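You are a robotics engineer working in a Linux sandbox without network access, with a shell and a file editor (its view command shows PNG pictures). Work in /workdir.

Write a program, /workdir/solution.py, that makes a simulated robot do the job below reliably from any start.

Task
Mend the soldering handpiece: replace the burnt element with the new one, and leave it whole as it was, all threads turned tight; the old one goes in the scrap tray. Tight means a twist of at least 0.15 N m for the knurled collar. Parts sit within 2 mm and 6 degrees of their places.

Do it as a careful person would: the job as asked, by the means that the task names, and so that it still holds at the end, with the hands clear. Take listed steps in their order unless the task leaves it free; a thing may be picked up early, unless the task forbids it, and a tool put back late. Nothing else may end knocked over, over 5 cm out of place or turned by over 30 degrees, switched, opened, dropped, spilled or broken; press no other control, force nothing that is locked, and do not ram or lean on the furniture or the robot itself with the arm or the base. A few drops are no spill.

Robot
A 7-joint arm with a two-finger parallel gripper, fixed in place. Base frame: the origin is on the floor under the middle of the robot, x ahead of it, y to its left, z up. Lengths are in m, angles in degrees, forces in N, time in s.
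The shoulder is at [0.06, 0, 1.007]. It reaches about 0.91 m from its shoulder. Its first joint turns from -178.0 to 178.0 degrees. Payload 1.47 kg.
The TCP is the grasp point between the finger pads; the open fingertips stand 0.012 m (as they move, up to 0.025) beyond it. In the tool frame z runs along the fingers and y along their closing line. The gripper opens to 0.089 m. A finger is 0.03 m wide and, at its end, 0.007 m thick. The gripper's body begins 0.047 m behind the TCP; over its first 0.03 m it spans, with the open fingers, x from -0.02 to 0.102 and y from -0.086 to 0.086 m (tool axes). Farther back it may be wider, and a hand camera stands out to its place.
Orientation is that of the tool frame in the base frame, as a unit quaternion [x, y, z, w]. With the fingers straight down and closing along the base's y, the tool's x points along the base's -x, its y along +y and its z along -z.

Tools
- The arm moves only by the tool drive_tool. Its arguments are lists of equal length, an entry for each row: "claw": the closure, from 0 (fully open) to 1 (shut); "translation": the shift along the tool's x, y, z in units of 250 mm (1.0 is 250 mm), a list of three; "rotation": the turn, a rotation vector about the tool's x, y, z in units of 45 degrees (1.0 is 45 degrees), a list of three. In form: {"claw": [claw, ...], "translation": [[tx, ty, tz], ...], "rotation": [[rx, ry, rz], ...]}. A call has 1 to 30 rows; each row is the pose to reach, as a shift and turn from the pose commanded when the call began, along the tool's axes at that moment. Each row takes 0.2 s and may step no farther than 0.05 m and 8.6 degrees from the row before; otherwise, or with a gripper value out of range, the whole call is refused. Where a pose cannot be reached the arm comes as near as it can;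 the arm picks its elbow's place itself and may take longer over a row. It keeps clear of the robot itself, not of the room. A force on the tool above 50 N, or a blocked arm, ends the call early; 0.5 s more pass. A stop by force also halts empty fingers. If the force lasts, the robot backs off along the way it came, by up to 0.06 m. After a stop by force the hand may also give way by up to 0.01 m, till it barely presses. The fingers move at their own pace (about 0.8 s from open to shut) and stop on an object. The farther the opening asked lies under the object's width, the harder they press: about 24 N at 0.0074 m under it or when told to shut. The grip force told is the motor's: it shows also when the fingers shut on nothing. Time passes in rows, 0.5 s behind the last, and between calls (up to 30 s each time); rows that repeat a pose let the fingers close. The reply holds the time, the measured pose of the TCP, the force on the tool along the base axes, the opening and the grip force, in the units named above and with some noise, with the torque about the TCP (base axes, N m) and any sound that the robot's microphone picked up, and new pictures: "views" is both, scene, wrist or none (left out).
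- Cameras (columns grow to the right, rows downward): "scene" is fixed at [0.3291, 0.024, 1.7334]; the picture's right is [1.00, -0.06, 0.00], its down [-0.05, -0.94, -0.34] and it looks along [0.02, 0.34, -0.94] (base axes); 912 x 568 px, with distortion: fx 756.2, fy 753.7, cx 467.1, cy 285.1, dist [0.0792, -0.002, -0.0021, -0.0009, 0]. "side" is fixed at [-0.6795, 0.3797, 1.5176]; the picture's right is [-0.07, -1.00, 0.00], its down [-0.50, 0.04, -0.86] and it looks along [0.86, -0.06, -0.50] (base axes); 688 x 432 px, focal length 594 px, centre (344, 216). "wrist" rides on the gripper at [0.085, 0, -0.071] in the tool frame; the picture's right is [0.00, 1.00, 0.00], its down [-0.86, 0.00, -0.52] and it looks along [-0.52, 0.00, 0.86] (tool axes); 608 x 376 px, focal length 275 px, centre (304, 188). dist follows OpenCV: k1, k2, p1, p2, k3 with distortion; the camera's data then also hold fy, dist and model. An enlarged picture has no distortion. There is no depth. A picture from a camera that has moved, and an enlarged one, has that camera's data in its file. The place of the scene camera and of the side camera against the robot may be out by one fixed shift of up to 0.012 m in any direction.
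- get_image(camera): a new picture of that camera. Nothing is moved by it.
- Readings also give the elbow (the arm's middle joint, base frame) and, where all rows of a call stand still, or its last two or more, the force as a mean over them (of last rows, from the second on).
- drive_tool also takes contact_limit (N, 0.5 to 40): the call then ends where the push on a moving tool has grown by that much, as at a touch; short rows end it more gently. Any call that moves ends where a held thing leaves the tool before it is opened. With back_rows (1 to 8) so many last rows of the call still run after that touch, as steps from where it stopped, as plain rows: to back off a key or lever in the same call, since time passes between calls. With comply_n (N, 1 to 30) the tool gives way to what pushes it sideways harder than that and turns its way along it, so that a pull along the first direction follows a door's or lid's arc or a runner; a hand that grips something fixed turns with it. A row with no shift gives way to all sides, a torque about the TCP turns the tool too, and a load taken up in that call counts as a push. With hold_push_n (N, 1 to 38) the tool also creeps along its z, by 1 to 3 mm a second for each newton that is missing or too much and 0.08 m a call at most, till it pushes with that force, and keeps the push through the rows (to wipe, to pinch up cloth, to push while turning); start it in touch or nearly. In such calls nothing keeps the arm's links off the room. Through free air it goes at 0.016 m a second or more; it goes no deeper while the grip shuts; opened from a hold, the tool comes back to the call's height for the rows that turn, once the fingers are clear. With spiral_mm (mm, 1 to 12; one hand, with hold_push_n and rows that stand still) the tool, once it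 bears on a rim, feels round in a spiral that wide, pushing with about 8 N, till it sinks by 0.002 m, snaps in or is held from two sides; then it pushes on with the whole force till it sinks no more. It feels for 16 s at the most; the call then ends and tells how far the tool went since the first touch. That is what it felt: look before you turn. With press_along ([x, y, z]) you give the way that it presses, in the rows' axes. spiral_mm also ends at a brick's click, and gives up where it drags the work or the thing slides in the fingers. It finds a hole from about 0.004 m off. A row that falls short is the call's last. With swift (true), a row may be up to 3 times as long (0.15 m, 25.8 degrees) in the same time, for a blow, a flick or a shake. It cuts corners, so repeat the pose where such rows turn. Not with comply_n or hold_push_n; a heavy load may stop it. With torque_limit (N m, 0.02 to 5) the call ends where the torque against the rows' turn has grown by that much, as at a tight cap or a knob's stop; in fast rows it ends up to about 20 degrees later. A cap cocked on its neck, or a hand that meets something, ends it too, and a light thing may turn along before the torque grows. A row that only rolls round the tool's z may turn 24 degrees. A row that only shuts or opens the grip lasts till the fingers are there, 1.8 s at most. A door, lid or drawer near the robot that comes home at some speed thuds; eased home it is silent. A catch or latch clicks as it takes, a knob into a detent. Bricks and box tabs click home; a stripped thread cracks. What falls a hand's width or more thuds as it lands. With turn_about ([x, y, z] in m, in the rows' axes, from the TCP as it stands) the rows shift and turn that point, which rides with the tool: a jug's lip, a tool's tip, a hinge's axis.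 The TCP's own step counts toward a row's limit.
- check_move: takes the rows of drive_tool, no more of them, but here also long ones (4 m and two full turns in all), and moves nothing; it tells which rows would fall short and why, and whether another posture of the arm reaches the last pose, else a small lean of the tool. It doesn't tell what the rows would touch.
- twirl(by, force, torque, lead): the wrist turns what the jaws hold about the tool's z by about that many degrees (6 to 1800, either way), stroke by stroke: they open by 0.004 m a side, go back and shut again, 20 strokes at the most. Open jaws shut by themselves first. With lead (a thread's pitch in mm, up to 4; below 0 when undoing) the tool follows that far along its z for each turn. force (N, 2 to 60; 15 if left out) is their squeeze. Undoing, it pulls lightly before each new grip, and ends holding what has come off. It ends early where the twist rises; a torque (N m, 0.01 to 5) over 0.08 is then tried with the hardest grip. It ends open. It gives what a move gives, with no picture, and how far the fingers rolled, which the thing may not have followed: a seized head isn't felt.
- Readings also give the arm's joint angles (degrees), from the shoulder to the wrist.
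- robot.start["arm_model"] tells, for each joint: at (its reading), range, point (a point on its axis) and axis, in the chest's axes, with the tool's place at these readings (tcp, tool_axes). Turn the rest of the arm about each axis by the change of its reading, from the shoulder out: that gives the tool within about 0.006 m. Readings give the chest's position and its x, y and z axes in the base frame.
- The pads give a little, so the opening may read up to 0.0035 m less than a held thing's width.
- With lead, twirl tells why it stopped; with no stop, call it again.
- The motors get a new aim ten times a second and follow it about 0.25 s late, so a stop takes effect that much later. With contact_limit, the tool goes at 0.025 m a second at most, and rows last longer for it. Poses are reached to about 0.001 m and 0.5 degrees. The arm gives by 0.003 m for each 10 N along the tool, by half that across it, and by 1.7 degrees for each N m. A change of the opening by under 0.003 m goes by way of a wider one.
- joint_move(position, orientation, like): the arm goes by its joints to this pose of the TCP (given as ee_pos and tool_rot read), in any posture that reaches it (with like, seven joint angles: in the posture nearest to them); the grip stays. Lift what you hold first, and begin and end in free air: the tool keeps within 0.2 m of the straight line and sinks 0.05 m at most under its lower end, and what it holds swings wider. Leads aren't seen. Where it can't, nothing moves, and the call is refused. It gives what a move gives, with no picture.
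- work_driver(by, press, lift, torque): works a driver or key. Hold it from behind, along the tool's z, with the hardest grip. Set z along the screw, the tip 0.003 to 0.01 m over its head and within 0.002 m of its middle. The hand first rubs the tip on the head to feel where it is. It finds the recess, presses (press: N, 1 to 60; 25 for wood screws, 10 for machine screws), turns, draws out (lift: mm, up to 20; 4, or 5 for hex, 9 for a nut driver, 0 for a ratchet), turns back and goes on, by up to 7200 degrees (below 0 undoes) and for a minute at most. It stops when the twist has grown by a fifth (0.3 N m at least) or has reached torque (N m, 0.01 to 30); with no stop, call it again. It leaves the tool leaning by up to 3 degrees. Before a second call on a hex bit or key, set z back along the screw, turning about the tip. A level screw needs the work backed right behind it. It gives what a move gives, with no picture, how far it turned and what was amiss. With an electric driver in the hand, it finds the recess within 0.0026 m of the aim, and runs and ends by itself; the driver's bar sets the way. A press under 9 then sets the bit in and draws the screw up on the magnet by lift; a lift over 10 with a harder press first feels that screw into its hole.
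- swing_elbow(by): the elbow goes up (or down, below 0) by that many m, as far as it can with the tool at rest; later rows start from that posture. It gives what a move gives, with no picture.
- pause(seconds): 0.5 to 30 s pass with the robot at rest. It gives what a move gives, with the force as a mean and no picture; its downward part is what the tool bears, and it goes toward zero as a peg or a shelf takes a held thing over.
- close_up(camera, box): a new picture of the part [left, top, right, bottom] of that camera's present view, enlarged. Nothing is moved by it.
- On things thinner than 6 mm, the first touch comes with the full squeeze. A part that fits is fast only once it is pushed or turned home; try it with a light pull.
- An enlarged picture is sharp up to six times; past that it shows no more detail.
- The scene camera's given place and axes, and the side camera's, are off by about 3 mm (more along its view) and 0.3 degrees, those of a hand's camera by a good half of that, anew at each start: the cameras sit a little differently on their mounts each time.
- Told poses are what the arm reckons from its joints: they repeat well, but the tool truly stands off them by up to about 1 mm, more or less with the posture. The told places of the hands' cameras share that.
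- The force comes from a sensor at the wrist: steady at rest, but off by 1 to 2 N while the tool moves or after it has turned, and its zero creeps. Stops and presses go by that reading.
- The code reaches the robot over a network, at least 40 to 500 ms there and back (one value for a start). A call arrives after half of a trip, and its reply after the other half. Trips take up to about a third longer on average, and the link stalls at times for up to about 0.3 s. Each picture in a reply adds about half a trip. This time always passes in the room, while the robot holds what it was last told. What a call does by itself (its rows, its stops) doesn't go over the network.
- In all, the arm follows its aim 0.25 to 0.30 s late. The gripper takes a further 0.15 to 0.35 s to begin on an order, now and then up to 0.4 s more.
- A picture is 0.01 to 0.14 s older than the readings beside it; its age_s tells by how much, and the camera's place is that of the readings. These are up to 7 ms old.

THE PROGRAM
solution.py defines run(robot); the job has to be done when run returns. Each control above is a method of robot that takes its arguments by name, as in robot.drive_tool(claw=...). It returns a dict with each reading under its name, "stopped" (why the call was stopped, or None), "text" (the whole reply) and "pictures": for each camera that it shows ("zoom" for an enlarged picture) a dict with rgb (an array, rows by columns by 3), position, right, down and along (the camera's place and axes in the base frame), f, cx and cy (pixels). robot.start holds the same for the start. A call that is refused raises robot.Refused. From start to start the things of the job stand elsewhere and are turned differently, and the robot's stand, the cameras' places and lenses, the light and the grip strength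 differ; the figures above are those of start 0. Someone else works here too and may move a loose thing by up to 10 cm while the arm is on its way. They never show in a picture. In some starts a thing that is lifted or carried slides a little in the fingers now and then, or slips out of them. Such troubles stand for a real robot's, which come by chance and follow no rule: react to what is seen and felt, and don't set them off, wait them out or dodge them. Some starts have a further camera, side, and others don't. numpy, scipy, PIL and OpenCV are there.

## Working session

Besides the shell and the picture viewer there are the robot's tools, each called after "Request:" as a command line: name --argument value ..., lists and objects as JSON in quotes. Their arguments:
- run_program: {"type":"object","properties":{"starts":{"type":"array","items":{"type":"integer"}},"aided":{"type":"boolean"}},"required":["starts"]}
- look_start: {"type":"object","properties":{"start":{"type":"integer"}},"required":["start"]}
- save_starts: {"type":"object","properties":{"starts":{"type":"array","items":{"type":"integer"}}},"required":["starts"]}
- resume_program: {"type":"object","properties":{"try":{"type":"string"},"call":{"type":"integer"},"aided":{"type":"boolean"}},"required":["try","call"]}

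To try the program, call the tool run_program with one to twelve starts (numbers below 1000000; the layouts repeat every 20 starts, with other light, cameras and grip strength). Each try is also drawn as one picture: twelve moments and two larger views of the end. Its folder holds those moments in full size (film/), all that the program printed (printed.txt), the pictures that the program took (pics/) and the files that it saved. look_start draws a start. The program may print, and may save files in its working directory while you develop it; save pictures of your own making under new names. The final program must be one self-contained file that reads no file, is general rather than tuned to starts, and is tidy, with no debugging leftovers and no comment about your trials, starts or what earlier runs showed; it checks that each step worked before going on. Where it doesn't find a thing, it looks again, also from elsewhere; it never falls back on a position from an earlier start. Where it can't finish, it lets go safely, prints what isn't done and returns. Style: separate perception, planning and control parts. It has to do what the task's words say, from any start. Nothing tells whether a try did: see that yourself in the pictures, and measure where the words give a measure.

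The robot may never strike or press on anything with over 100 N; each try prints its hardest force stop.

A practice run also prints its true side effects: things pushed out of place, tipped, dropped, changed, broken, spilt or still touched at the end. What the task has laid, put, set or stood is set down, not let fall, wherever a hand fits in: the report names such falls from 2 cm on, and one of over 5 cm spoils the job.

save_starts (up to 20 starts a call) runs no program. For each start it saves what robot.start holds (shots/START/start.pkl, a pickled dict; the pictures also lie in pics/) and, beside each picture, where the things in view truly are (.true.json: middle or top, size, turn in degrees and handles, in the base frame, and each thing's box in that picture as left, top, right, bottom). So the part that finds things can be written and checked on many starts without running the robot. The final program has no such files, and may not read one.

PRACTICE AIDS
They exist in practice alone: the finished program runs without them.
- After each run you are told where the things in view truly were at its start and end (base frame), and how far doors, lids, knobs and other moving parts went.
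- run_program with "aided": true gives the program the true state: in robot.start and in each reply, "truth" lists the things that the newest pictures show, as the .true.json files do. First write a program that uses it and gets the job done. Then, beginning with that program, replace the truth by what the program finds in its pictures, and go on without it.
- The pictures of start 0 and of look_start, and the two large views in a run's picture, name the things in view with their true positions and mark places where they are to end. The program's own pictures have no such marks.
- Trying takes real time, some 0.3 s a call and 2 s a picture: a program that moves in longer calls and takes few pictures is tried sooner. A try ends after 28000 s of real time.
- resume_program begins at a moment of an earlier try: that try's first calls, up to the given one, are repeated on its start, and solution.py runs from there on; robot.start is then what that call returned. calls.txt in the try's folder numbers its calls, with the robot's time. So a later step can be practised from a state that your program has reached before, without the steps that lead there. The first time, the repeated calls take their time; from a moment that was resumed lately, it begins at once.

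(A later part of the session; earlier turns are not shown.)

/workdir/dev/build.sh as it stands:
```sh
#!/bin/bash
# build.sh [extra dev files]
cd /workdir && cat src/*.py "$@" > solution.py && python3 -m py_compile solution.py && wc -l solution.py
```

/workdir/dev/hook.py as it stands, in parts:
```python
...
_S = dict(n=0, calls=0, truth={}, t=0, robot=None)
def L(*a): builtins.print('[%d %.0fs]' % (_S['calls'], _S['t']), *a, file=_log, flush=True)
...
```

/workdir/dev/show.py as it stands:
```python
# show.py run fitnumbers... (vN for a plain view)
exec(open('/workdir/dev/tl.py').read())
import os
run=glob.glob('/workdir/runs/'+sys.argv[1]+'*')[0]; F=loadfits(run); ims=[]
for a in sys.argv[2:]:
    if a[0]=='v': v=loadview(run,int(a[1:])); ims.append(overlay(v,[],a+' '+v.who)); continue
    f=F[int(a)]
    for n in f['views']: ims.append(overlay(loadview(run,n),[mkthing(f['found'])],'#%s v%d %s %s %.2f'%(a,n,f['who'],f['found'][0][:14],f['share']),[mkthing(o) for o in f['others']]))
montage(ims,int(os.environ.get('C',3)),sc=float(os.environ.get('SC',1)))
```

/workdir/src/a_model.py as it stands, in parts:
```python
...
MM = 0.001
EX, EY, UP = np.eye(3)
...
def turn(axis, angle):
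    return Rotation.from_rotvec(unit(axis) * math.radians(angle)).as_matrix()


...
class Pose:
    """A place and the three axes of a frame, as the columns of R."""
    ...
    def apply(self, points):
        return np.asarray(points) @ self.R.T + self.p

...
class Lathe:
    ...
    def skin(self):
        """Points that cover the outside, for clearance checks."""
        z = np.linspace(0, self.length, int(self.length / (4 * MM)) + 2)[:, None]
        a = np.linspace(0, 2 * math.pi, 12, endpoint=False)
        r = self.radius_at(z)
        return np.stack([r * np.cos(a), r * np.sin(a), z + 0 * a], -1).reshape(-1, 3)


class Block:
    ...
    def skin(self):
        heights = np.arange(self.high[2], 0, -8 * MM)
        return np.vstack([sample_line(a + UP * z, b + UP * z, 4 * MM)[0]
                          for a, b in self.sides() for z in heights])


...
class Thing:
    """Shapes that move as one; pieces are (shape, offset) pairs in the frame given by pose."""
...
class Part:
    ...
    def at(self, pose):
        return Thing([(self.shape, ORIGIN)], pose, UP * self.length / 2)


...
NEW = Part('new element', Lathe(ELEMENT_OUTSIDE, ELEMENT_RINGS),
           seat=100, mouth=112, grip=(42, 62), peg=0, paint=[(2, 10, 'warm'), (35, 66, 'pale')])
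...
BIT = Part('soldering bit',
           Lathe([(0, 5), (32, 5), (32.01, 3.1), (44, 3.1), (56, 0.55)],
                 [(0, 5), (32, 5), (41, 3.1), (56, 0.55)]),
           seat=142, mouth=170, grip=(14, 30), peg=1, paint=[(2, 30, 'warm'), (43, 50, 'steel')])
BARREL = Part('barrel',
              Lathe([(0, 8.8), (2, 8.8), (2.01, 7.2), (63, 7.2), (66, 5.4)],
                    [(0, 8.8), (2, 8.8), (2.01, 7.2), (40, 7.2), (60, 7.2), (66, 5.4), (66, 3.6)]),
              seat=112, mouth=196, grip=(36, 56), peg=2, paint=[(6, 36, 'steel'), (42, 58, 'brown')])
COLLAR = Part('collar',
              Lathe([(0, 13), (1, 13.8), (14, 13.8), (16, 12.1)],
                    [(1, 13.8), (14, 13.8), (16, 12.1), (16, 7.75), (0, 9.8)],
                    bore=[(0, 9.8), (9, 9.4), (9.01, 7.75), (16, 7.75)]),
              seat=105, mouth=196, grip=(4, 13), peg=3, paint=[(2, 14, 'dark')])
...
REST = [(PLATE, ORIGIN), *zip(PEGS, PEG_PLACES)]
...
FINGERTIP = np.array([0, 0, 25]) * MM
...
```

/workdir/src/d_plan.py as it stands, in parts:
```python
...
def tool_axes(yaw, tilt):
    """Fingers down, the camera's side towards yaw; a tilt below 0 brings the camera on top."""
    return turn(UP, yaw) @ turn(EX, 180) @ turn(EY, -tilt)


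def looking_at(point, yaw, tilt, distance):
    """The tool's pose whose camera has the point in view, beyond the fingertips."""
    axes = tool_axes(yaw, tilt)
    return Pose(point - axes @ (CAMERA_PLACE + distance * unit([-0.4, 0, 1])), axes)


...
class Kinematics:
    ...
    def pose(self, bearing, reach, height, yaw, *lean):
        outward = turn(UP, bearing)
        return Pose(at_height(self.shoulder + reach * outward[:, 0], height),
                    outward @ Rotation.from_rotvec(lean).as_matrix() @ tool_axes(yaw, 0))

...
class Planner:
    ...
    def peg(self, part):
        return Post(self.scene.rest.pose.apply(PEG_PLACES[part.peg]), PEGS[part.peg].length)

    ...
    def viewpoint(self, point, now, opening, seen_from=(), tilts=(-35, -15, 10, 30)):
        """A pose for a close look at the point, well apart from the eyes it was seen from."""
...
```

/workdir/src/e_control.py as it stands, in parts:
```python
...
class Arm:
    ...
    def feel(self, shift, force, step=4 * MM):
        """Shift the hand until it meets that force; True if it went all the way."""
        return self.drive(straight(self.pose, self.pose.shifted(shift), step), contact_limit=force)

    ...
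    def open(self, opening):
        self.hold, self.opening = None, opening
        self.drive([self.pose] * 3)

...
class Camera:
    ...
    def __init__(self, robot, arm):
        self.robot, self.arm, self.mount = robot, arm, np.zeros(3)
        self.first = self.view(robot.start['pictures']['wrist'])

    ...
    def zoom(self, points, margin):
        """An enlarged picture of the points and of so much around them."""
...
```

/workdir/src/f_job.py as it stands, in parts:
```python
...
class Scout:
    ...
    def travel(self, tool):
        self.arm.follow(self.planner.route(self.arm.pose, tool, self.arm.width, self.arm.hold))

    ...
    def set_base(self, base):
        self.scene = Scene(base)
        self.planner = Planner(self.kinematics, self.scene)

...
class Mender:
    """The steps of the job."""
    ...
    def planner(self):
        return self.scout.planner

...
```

View /workdir/m0.png

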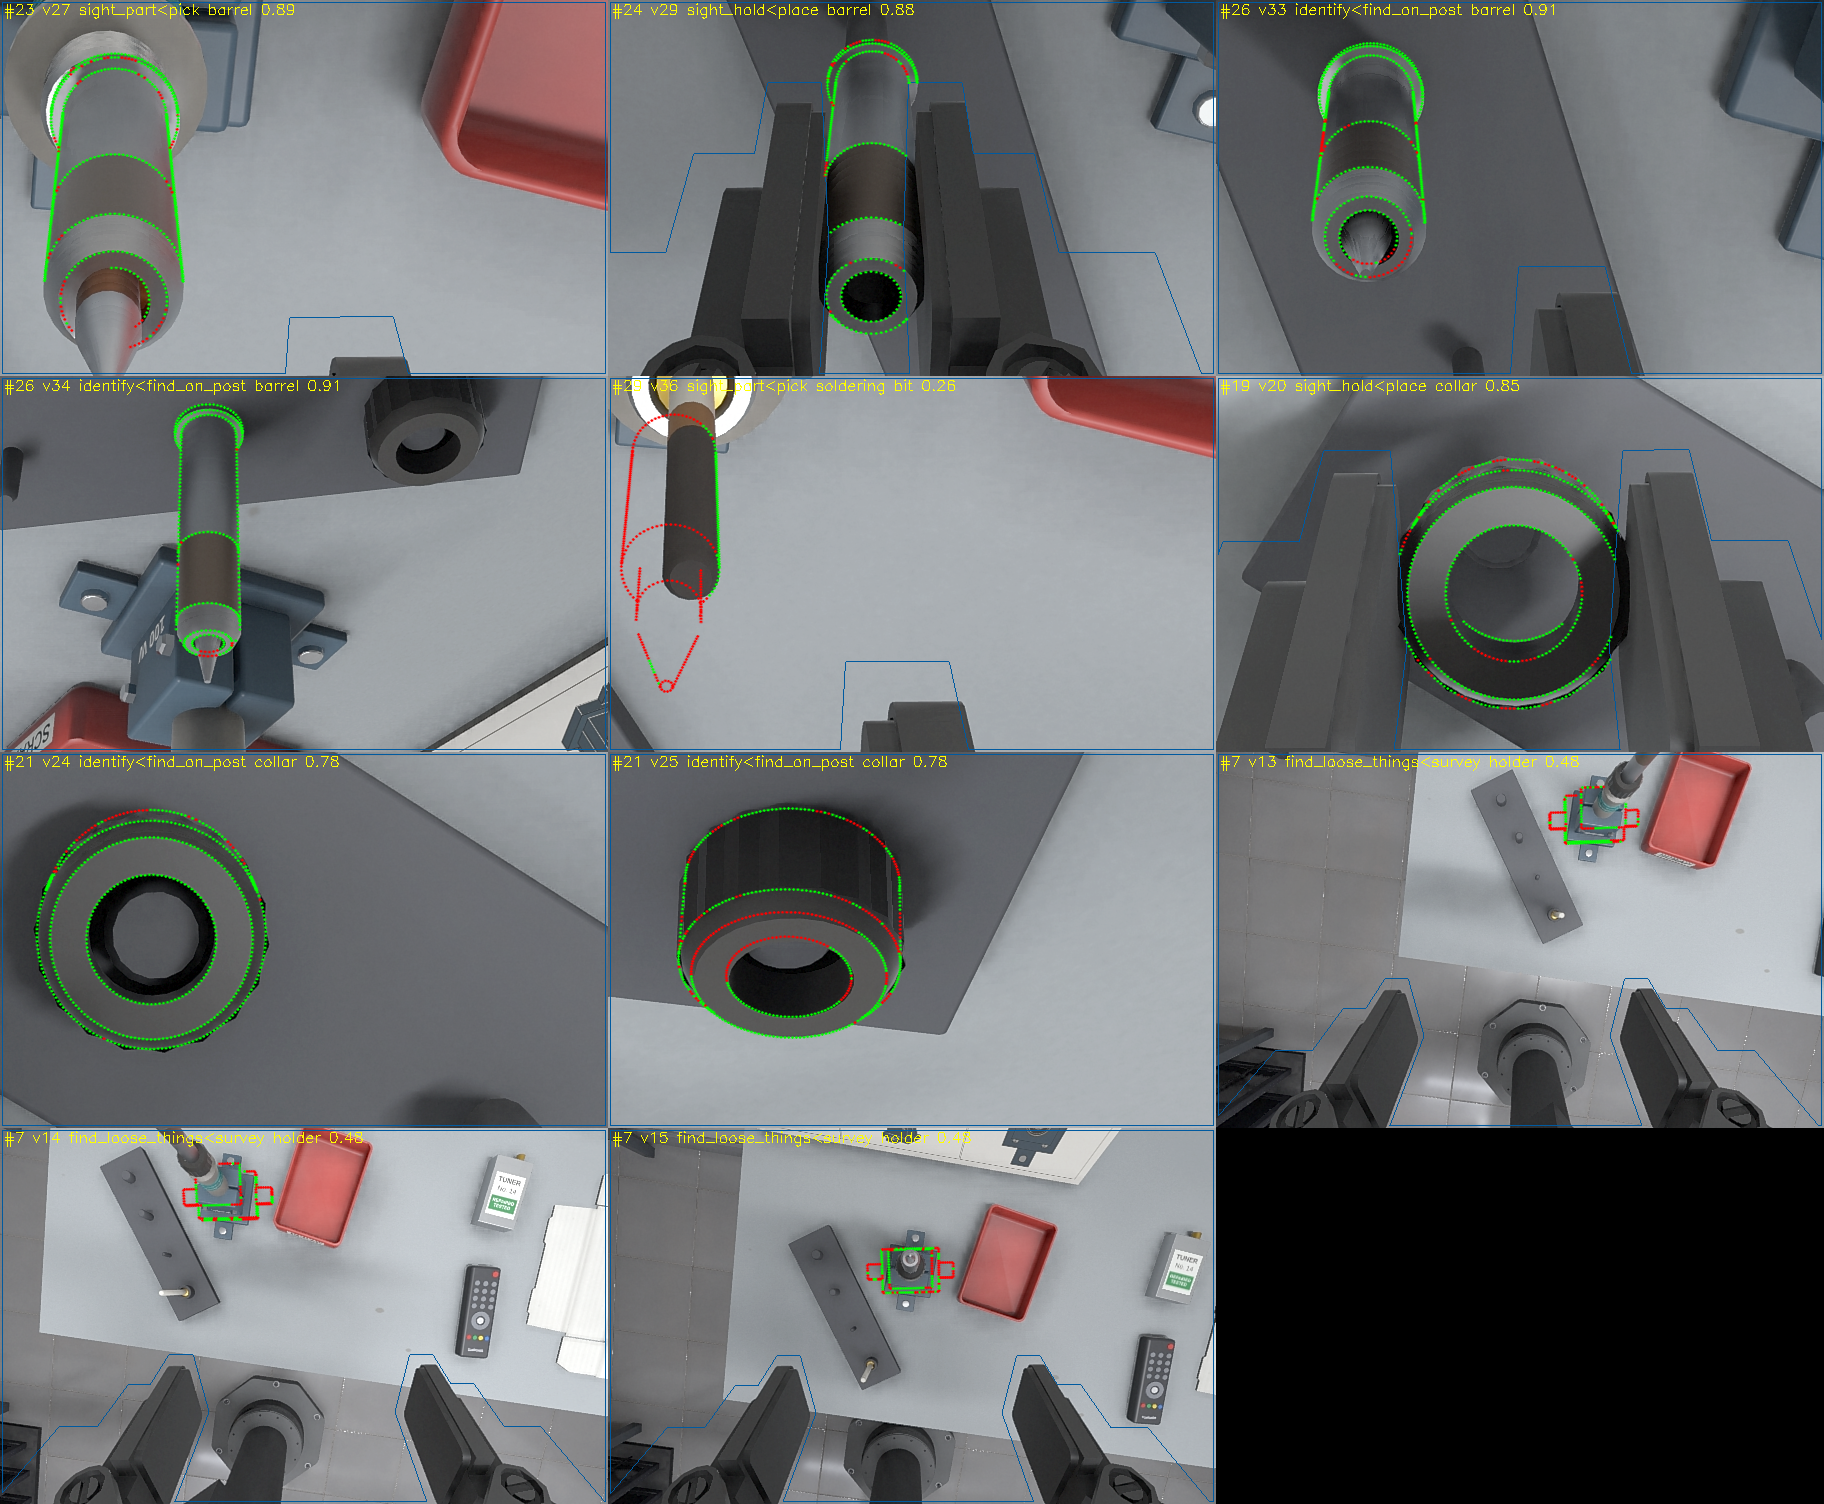

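View /workdir/m.png

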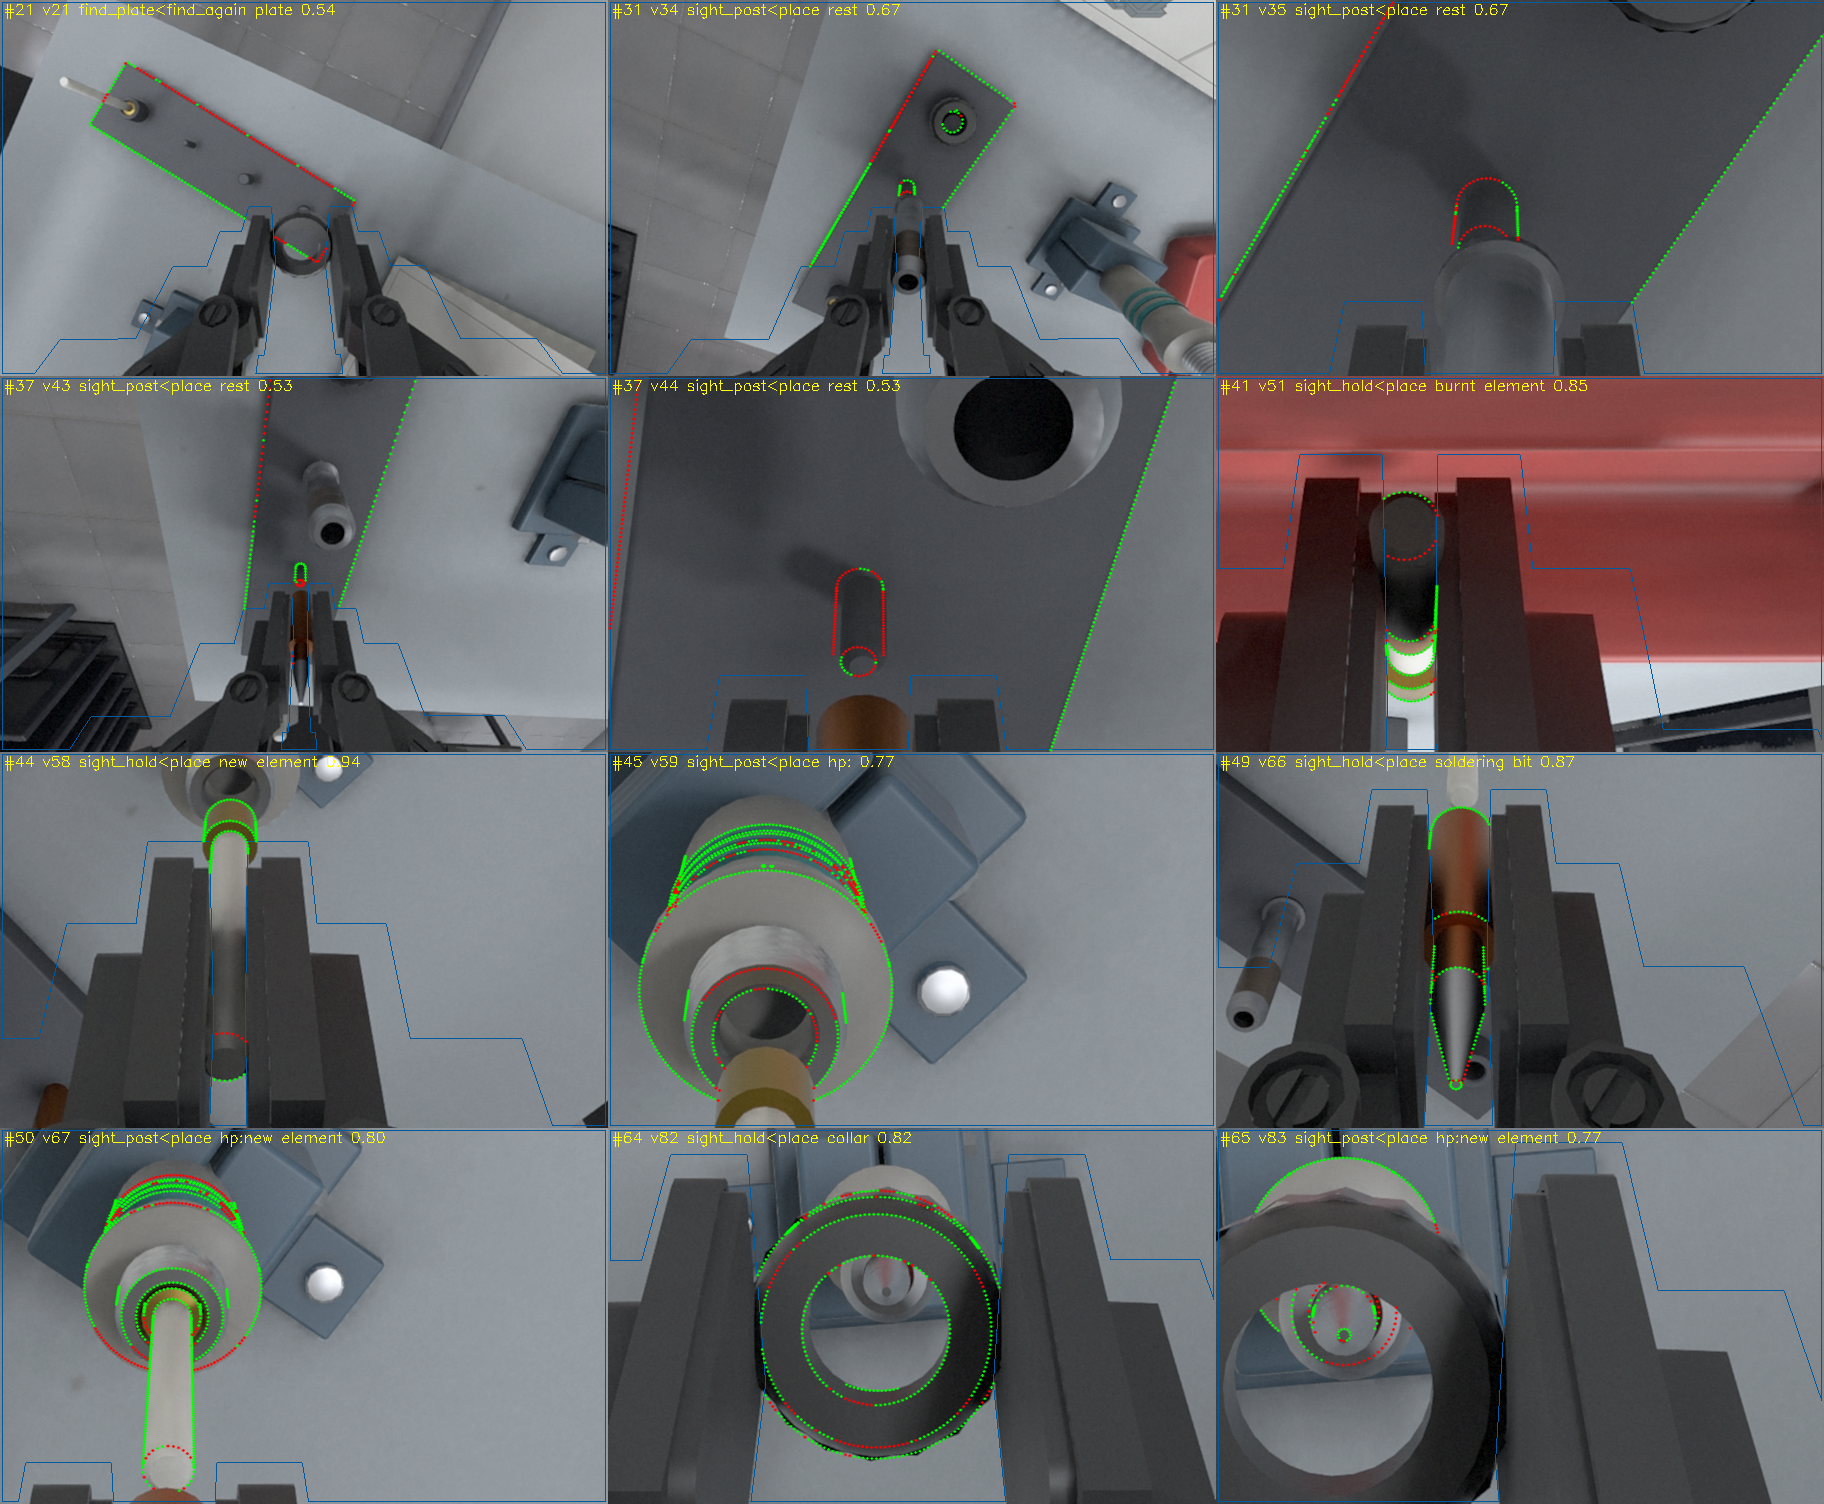

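```bash
cd /workdir && cat > dev/x1.py <<'E'
def _run0(robot):
    m = Mender(robot); sc = m.scout; sc.camera.mount = np.array([-.4, 1.5, 1.19]) * MM
    sc.set_base(Pose([.42896, .37091, .74], turn(UP, 45)))
    S = m.scene; S.rest = Thing(REST, Pose([.2965, .4517, .74], turn(UP, 38)))
    for p in (NEW, BIT, BARREL, COLLAR): S.poses[p] = Pose(m.planner.peg(p).foot)
    m.arm.open(0.08)
    def look(pts, tilts, margin=2 * MM):
        sc.travel(m.planner.viewpoint(pts.mean(0), m.arm.pose, .08, tilts=tilts)); return sc.camera.zoom(pts, margin)
    C = COLLAR.at(S.poses[COLLAR]).skin()
    for t in ((58,), (25,), (-22,)): look(C, t); L(t, _S['n'])
    E = S.poses[NEW].p
    for t in ((58,), (0,)):
        look(np.array([E + UP * .01]), t, 12 * MM); sc.camera.zoom(np.array([E + UP * .066]), 6 * MM); L(t, _S['n'])
    look(S.rest.pose.apply([[-.11, 0, .006]]), (58,), 32 * MM)
    for t in ((50,), (-22,)): look(S.holder.skin(), t, 15 * MM)
    sc.travel(looking_at(S.base.p + UP * .03, 45 + 90, 40, .25)); sc.camera.zoom(S.holder.skin(), 15 * MM)
    m.arm.open(0.03)
    X = S.base.p + [-.07, -.08, .05]; R = tool_axes(45, 0)
    sc.travel(Pose(X - R @ FINGERTIP, R)); m.arm.feel(-UP * .06, 3, 2 * MM); L(m.arm.reply['text']); L({k: v for k, v in m.arm.reply.items() if k != 'text'})
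    m.arm.feel(UP * .06, 3)
    L(robot.check_move(claw=[.5], translation=[[2, 0, 0]], rotation=[[0, 0, 0]]))
E
sed -i "s/self.first = self.view(robot.start\['pictures'\]\['wrist'\])/self.first = self.wide()/" src/e_control.py
dev/build.sh dev/hook.py dev/x1.py
```

```text
1671 solution.py
```

Request:
resume_program --try "011_start0" --call 185 --aided true

```text
start 0: the program ran to its end; ended at 402 s after 2 calls; force stops 0; side effects: none; picture: runs/012_start0/film.png
truly, at the start (base frame, m): copper soldering bit middle [0.428, 0.371, 0.91], turned -45.0 degrees; steel barrel middle [0.428, 0.371, 0.885], turned -45.0 degrees; new element middle [0.232, 0.402, 0.787], turned -52.0 degrees; knurled collar middle [0.428, 0.371, 0.853], turned -45.0 degrees; scrap top [0.523, 0.28, 0.744], turned -14.0 degrees; black peg rest middle [0.295, 0.451, 0.756], turned -52.0 degrees
truly, at the end (base frame, m): copper soldering bit middle [0.274, 0.435, 0.78], turned -49.0 degrees; steel barrel middle [0.316, 0.469, 0.785], turned -26.0 degrees; new element middle [0.232, 0.402, 0.787], turned -52.0 degrees; knurled collar middle [0.359, 0.502, 0.76], turned -92.0 degrees; burnt element middle [0.428, 0.371, 0.875], turned -45.0 degrees; scrap top [0.523, 0.28, 0.744], turned -14.0 degrees; black peg rest middle [0.295, 0.452, 0.756], turned -52.0 degrees; scrap tray middle [0.523, 0.28, 0.754], turned -14.0 degrees; leaflet middle [0.636, 0.479, 0.873], turned -46.0 degrees
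e 1645, in run
    _run0(_S['robot'])
    ~~~~~^^^^^^^^^^^^^
  File "solution.py", line 1660, in _run0
    for t in ((58,), (25,), (-22,)): look(C, t); L(t, _S['n'])
                                     ~~~~^^^^^^
  File "solution.py", line 1658, in look
    sc.travel(m.planner.viewpoint(pts.mean(0), m.arm.pose, .08, tilts=tilts)); return sc.camera.zoom(pts, margin)
              ~~~~~~~~~~~~~~~~~~~^^^^^^^^^^^^^^^^^^^^^^^^^^^^^^^^^^^^^^^^^^^
  File "solution.py", line 963, in viewpoint
    raise Trouble('there is no room for a close look')
<run_path>.Trouble: there is no room for a close look
```

```bash
cd /workdir && sed -i 's/(58,)/(44,)/g; s/(50,)/(38,)/' dev/x1.py && dev/build.sh dev/hook.py dev/x1.py
```

```text
1671 solution.py
```

Request:
resume_program --try "011_start0" --call 185 --aided true

```text
start 0: the program ran to its end; ended at 429 s after 16 calls; force stops 0; side effects: none; picture: runs/013_start0/film.png
truly, at the start (base frame, m): copper soldering bit middle [0.428, 0.371, 0.91], turned -45.0 degrees; steel barrel middle [0.428, 0.371, 0.885], turned -45.0 degrees; new element middle [0.232, 0.402, 0.787], turned -52.0 degrees; knurled collar middle [0.428, 0.371, 0.853], turned -45.0 degrees; scrap top [0.523, 0.28, 0.744], turned -14.0 degrees; black peg rest middle [0.295, 0.451, 0.756], turned -52.0 degrees
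truly, at the end (base frame, m): copper soldering bit middle [0.274, 0.435, 0.78], turned -49.0 degrees; steel barrel middle [0.316, 0.469, 0.785], turned -26.0 degrees; new element middle [0.232, 0.402, 0.787], turned -52.0 degrees; knurled collar middle [0.359, 0.502, 0.76], turned -92.0 degrees; burnt element middle [0.428, 0.371, 0.875], turned -45.0 degrees; scrap top [0.523, 0.28, 0.744], turned -14.0 degrees; black peg rest middle [0.295, 0.452, 0.756], turned -52.0 degrees; scrap tray middle [0.523, 0.28, 0.754], turned -14.0 degrees
  _run0(_S['robot'])
    ~~~~~^^^^^^^^^^^^^
  File "solution.py", line 1665, in _run0
    for t in ((38,), (-22,)): look(S.holder.skin(), t, 15 * MM)
                              ~~~~^^^^^^^^^^^^^^^^^^^^^^^^^^^^^
  File "solution.py", line 1658, in look
    sc.travel(m.planner.viewpoint(pts.mean(0), m.arm.pose, .08, tilts=tilts)); return sc.camera.zoom(pts, margin)
              ~~~~~~~~~~~~~~~~~~~^^^^^^^^^^^^^^^^^^^^^^^^^^^^^^^^^^^^^^^^^^^
  File "solution.py", line 963, in viewpoint
    raise Trouble('there is no room for a close look')
<run_path>.Trouble: there is no room for a close look
```

```bash
cd /workdir && tail -32 runs/013_start0/log.txt | cut -c1-900; python3 dev/show.py 013_start0 v2 v3 v4 v5 v6 v7 v8 v9 v10 v11 v12
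```

```text
[2 402s]    open<_run0 2 tip [258.7 465.7 871.3] F [0.1, -0.3, 0.0] Mz 0.01 w 0.0808 q [ 38  44  56  86 -48  99 -20] 
[3 405s]    travel<look 8 tip [317.4 536.5 832.4] F [0.0, -0.3, 0.3] Mz 0.04 w 0.0808 q [ 57  59  44  65 -67 104 -40] 
[4 405s] (44,) 2
[5 407s]    travel<look 8 tip [346.  524.9 846.2] F [0.0, -0.3, 0.1] Mz 0.01 w 0.0808 q [ 43  56  51  64 -55  98 -31] 
[6 407s] (25,) 3
[7 413s]    travel<look 22 tip [318.5 486.4 839.2] F [0.1, -0.1, -0.2] Mz 0.01 w 0.0808 q [ 18  22  52 121 -54  42  86] 
[8 413s] (-22,) 4
[9 419s]    travel<look 23 tip [205.6 449.6 833.9] F [0.3, -0.2, 0.1] Mz 0.0 w 0.0808 q [ 50  53  54  81 -52 111 -11] 
[11 419s] (44,) 6
[12 424s]    travel<look 16 tip [228.3 393.3 851.6] F [0.2, -0.2, 0.0] Mz 0.0 w 0.0808 q [-23  19  93 133 -26  51  26] 
[14 424s] (0,) 8
[15 429s]    travel<look 17 tip [182.9 431.5 818. ] F [0.1, -0.4, 0.2] Mz 0.03 w 0.0808 q [ 49  52  54  87 -50 108  -6] 
[16 429s] Traceback (most recent call last):
  File "solution.py", line 1645, in run
    _run0(_S['robot'])
    ~~~~~^^^^^^^^^^^^^
  File "solution.py", line 1665, in _run0
    for t in ((38,), (-22,)): look(S.holder.skin(), t, 15 * MM)
                              ~~~~^^^^^^^^^^^^^^^^^^^^^^^^^^^^^
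  File "solution.py", line 1658, in look
    sc.travel(m.planner.viewpoint(pts.mean(0), m.arm.pose, .08, tilts=tilts)); return sc.camera.zoom(pts, margin)
              ~~~~~~~~~~~~~~~~~~~^^^^^^^^^^^^^^^^^^^^^^^^^^^^^^^^^^^^^^^^^^^
  File "solution.py", line 963, in viewpoint
    raise Trouble('there is no room for a close look')
<run_path>.Trouble: there is no room for a close look

[16 429s] cpu 0.9511805Traceback (most recent call last):
  File "/workdir/dev/show.py", line 6, in <module>
    if a[0]=='v': v=loadview(run,int(a[1:])); ims.append(overlay(v,[],a+' '+v.who)); continue
                    ~~~~~~~~^^^^^^^^^^^^^^^^
  File "<string>", line 22, in loadview
FileNotFoundError: [Errno 2] No such file or directory: '/workdir/runs/013_start0/v010.pkl'
```

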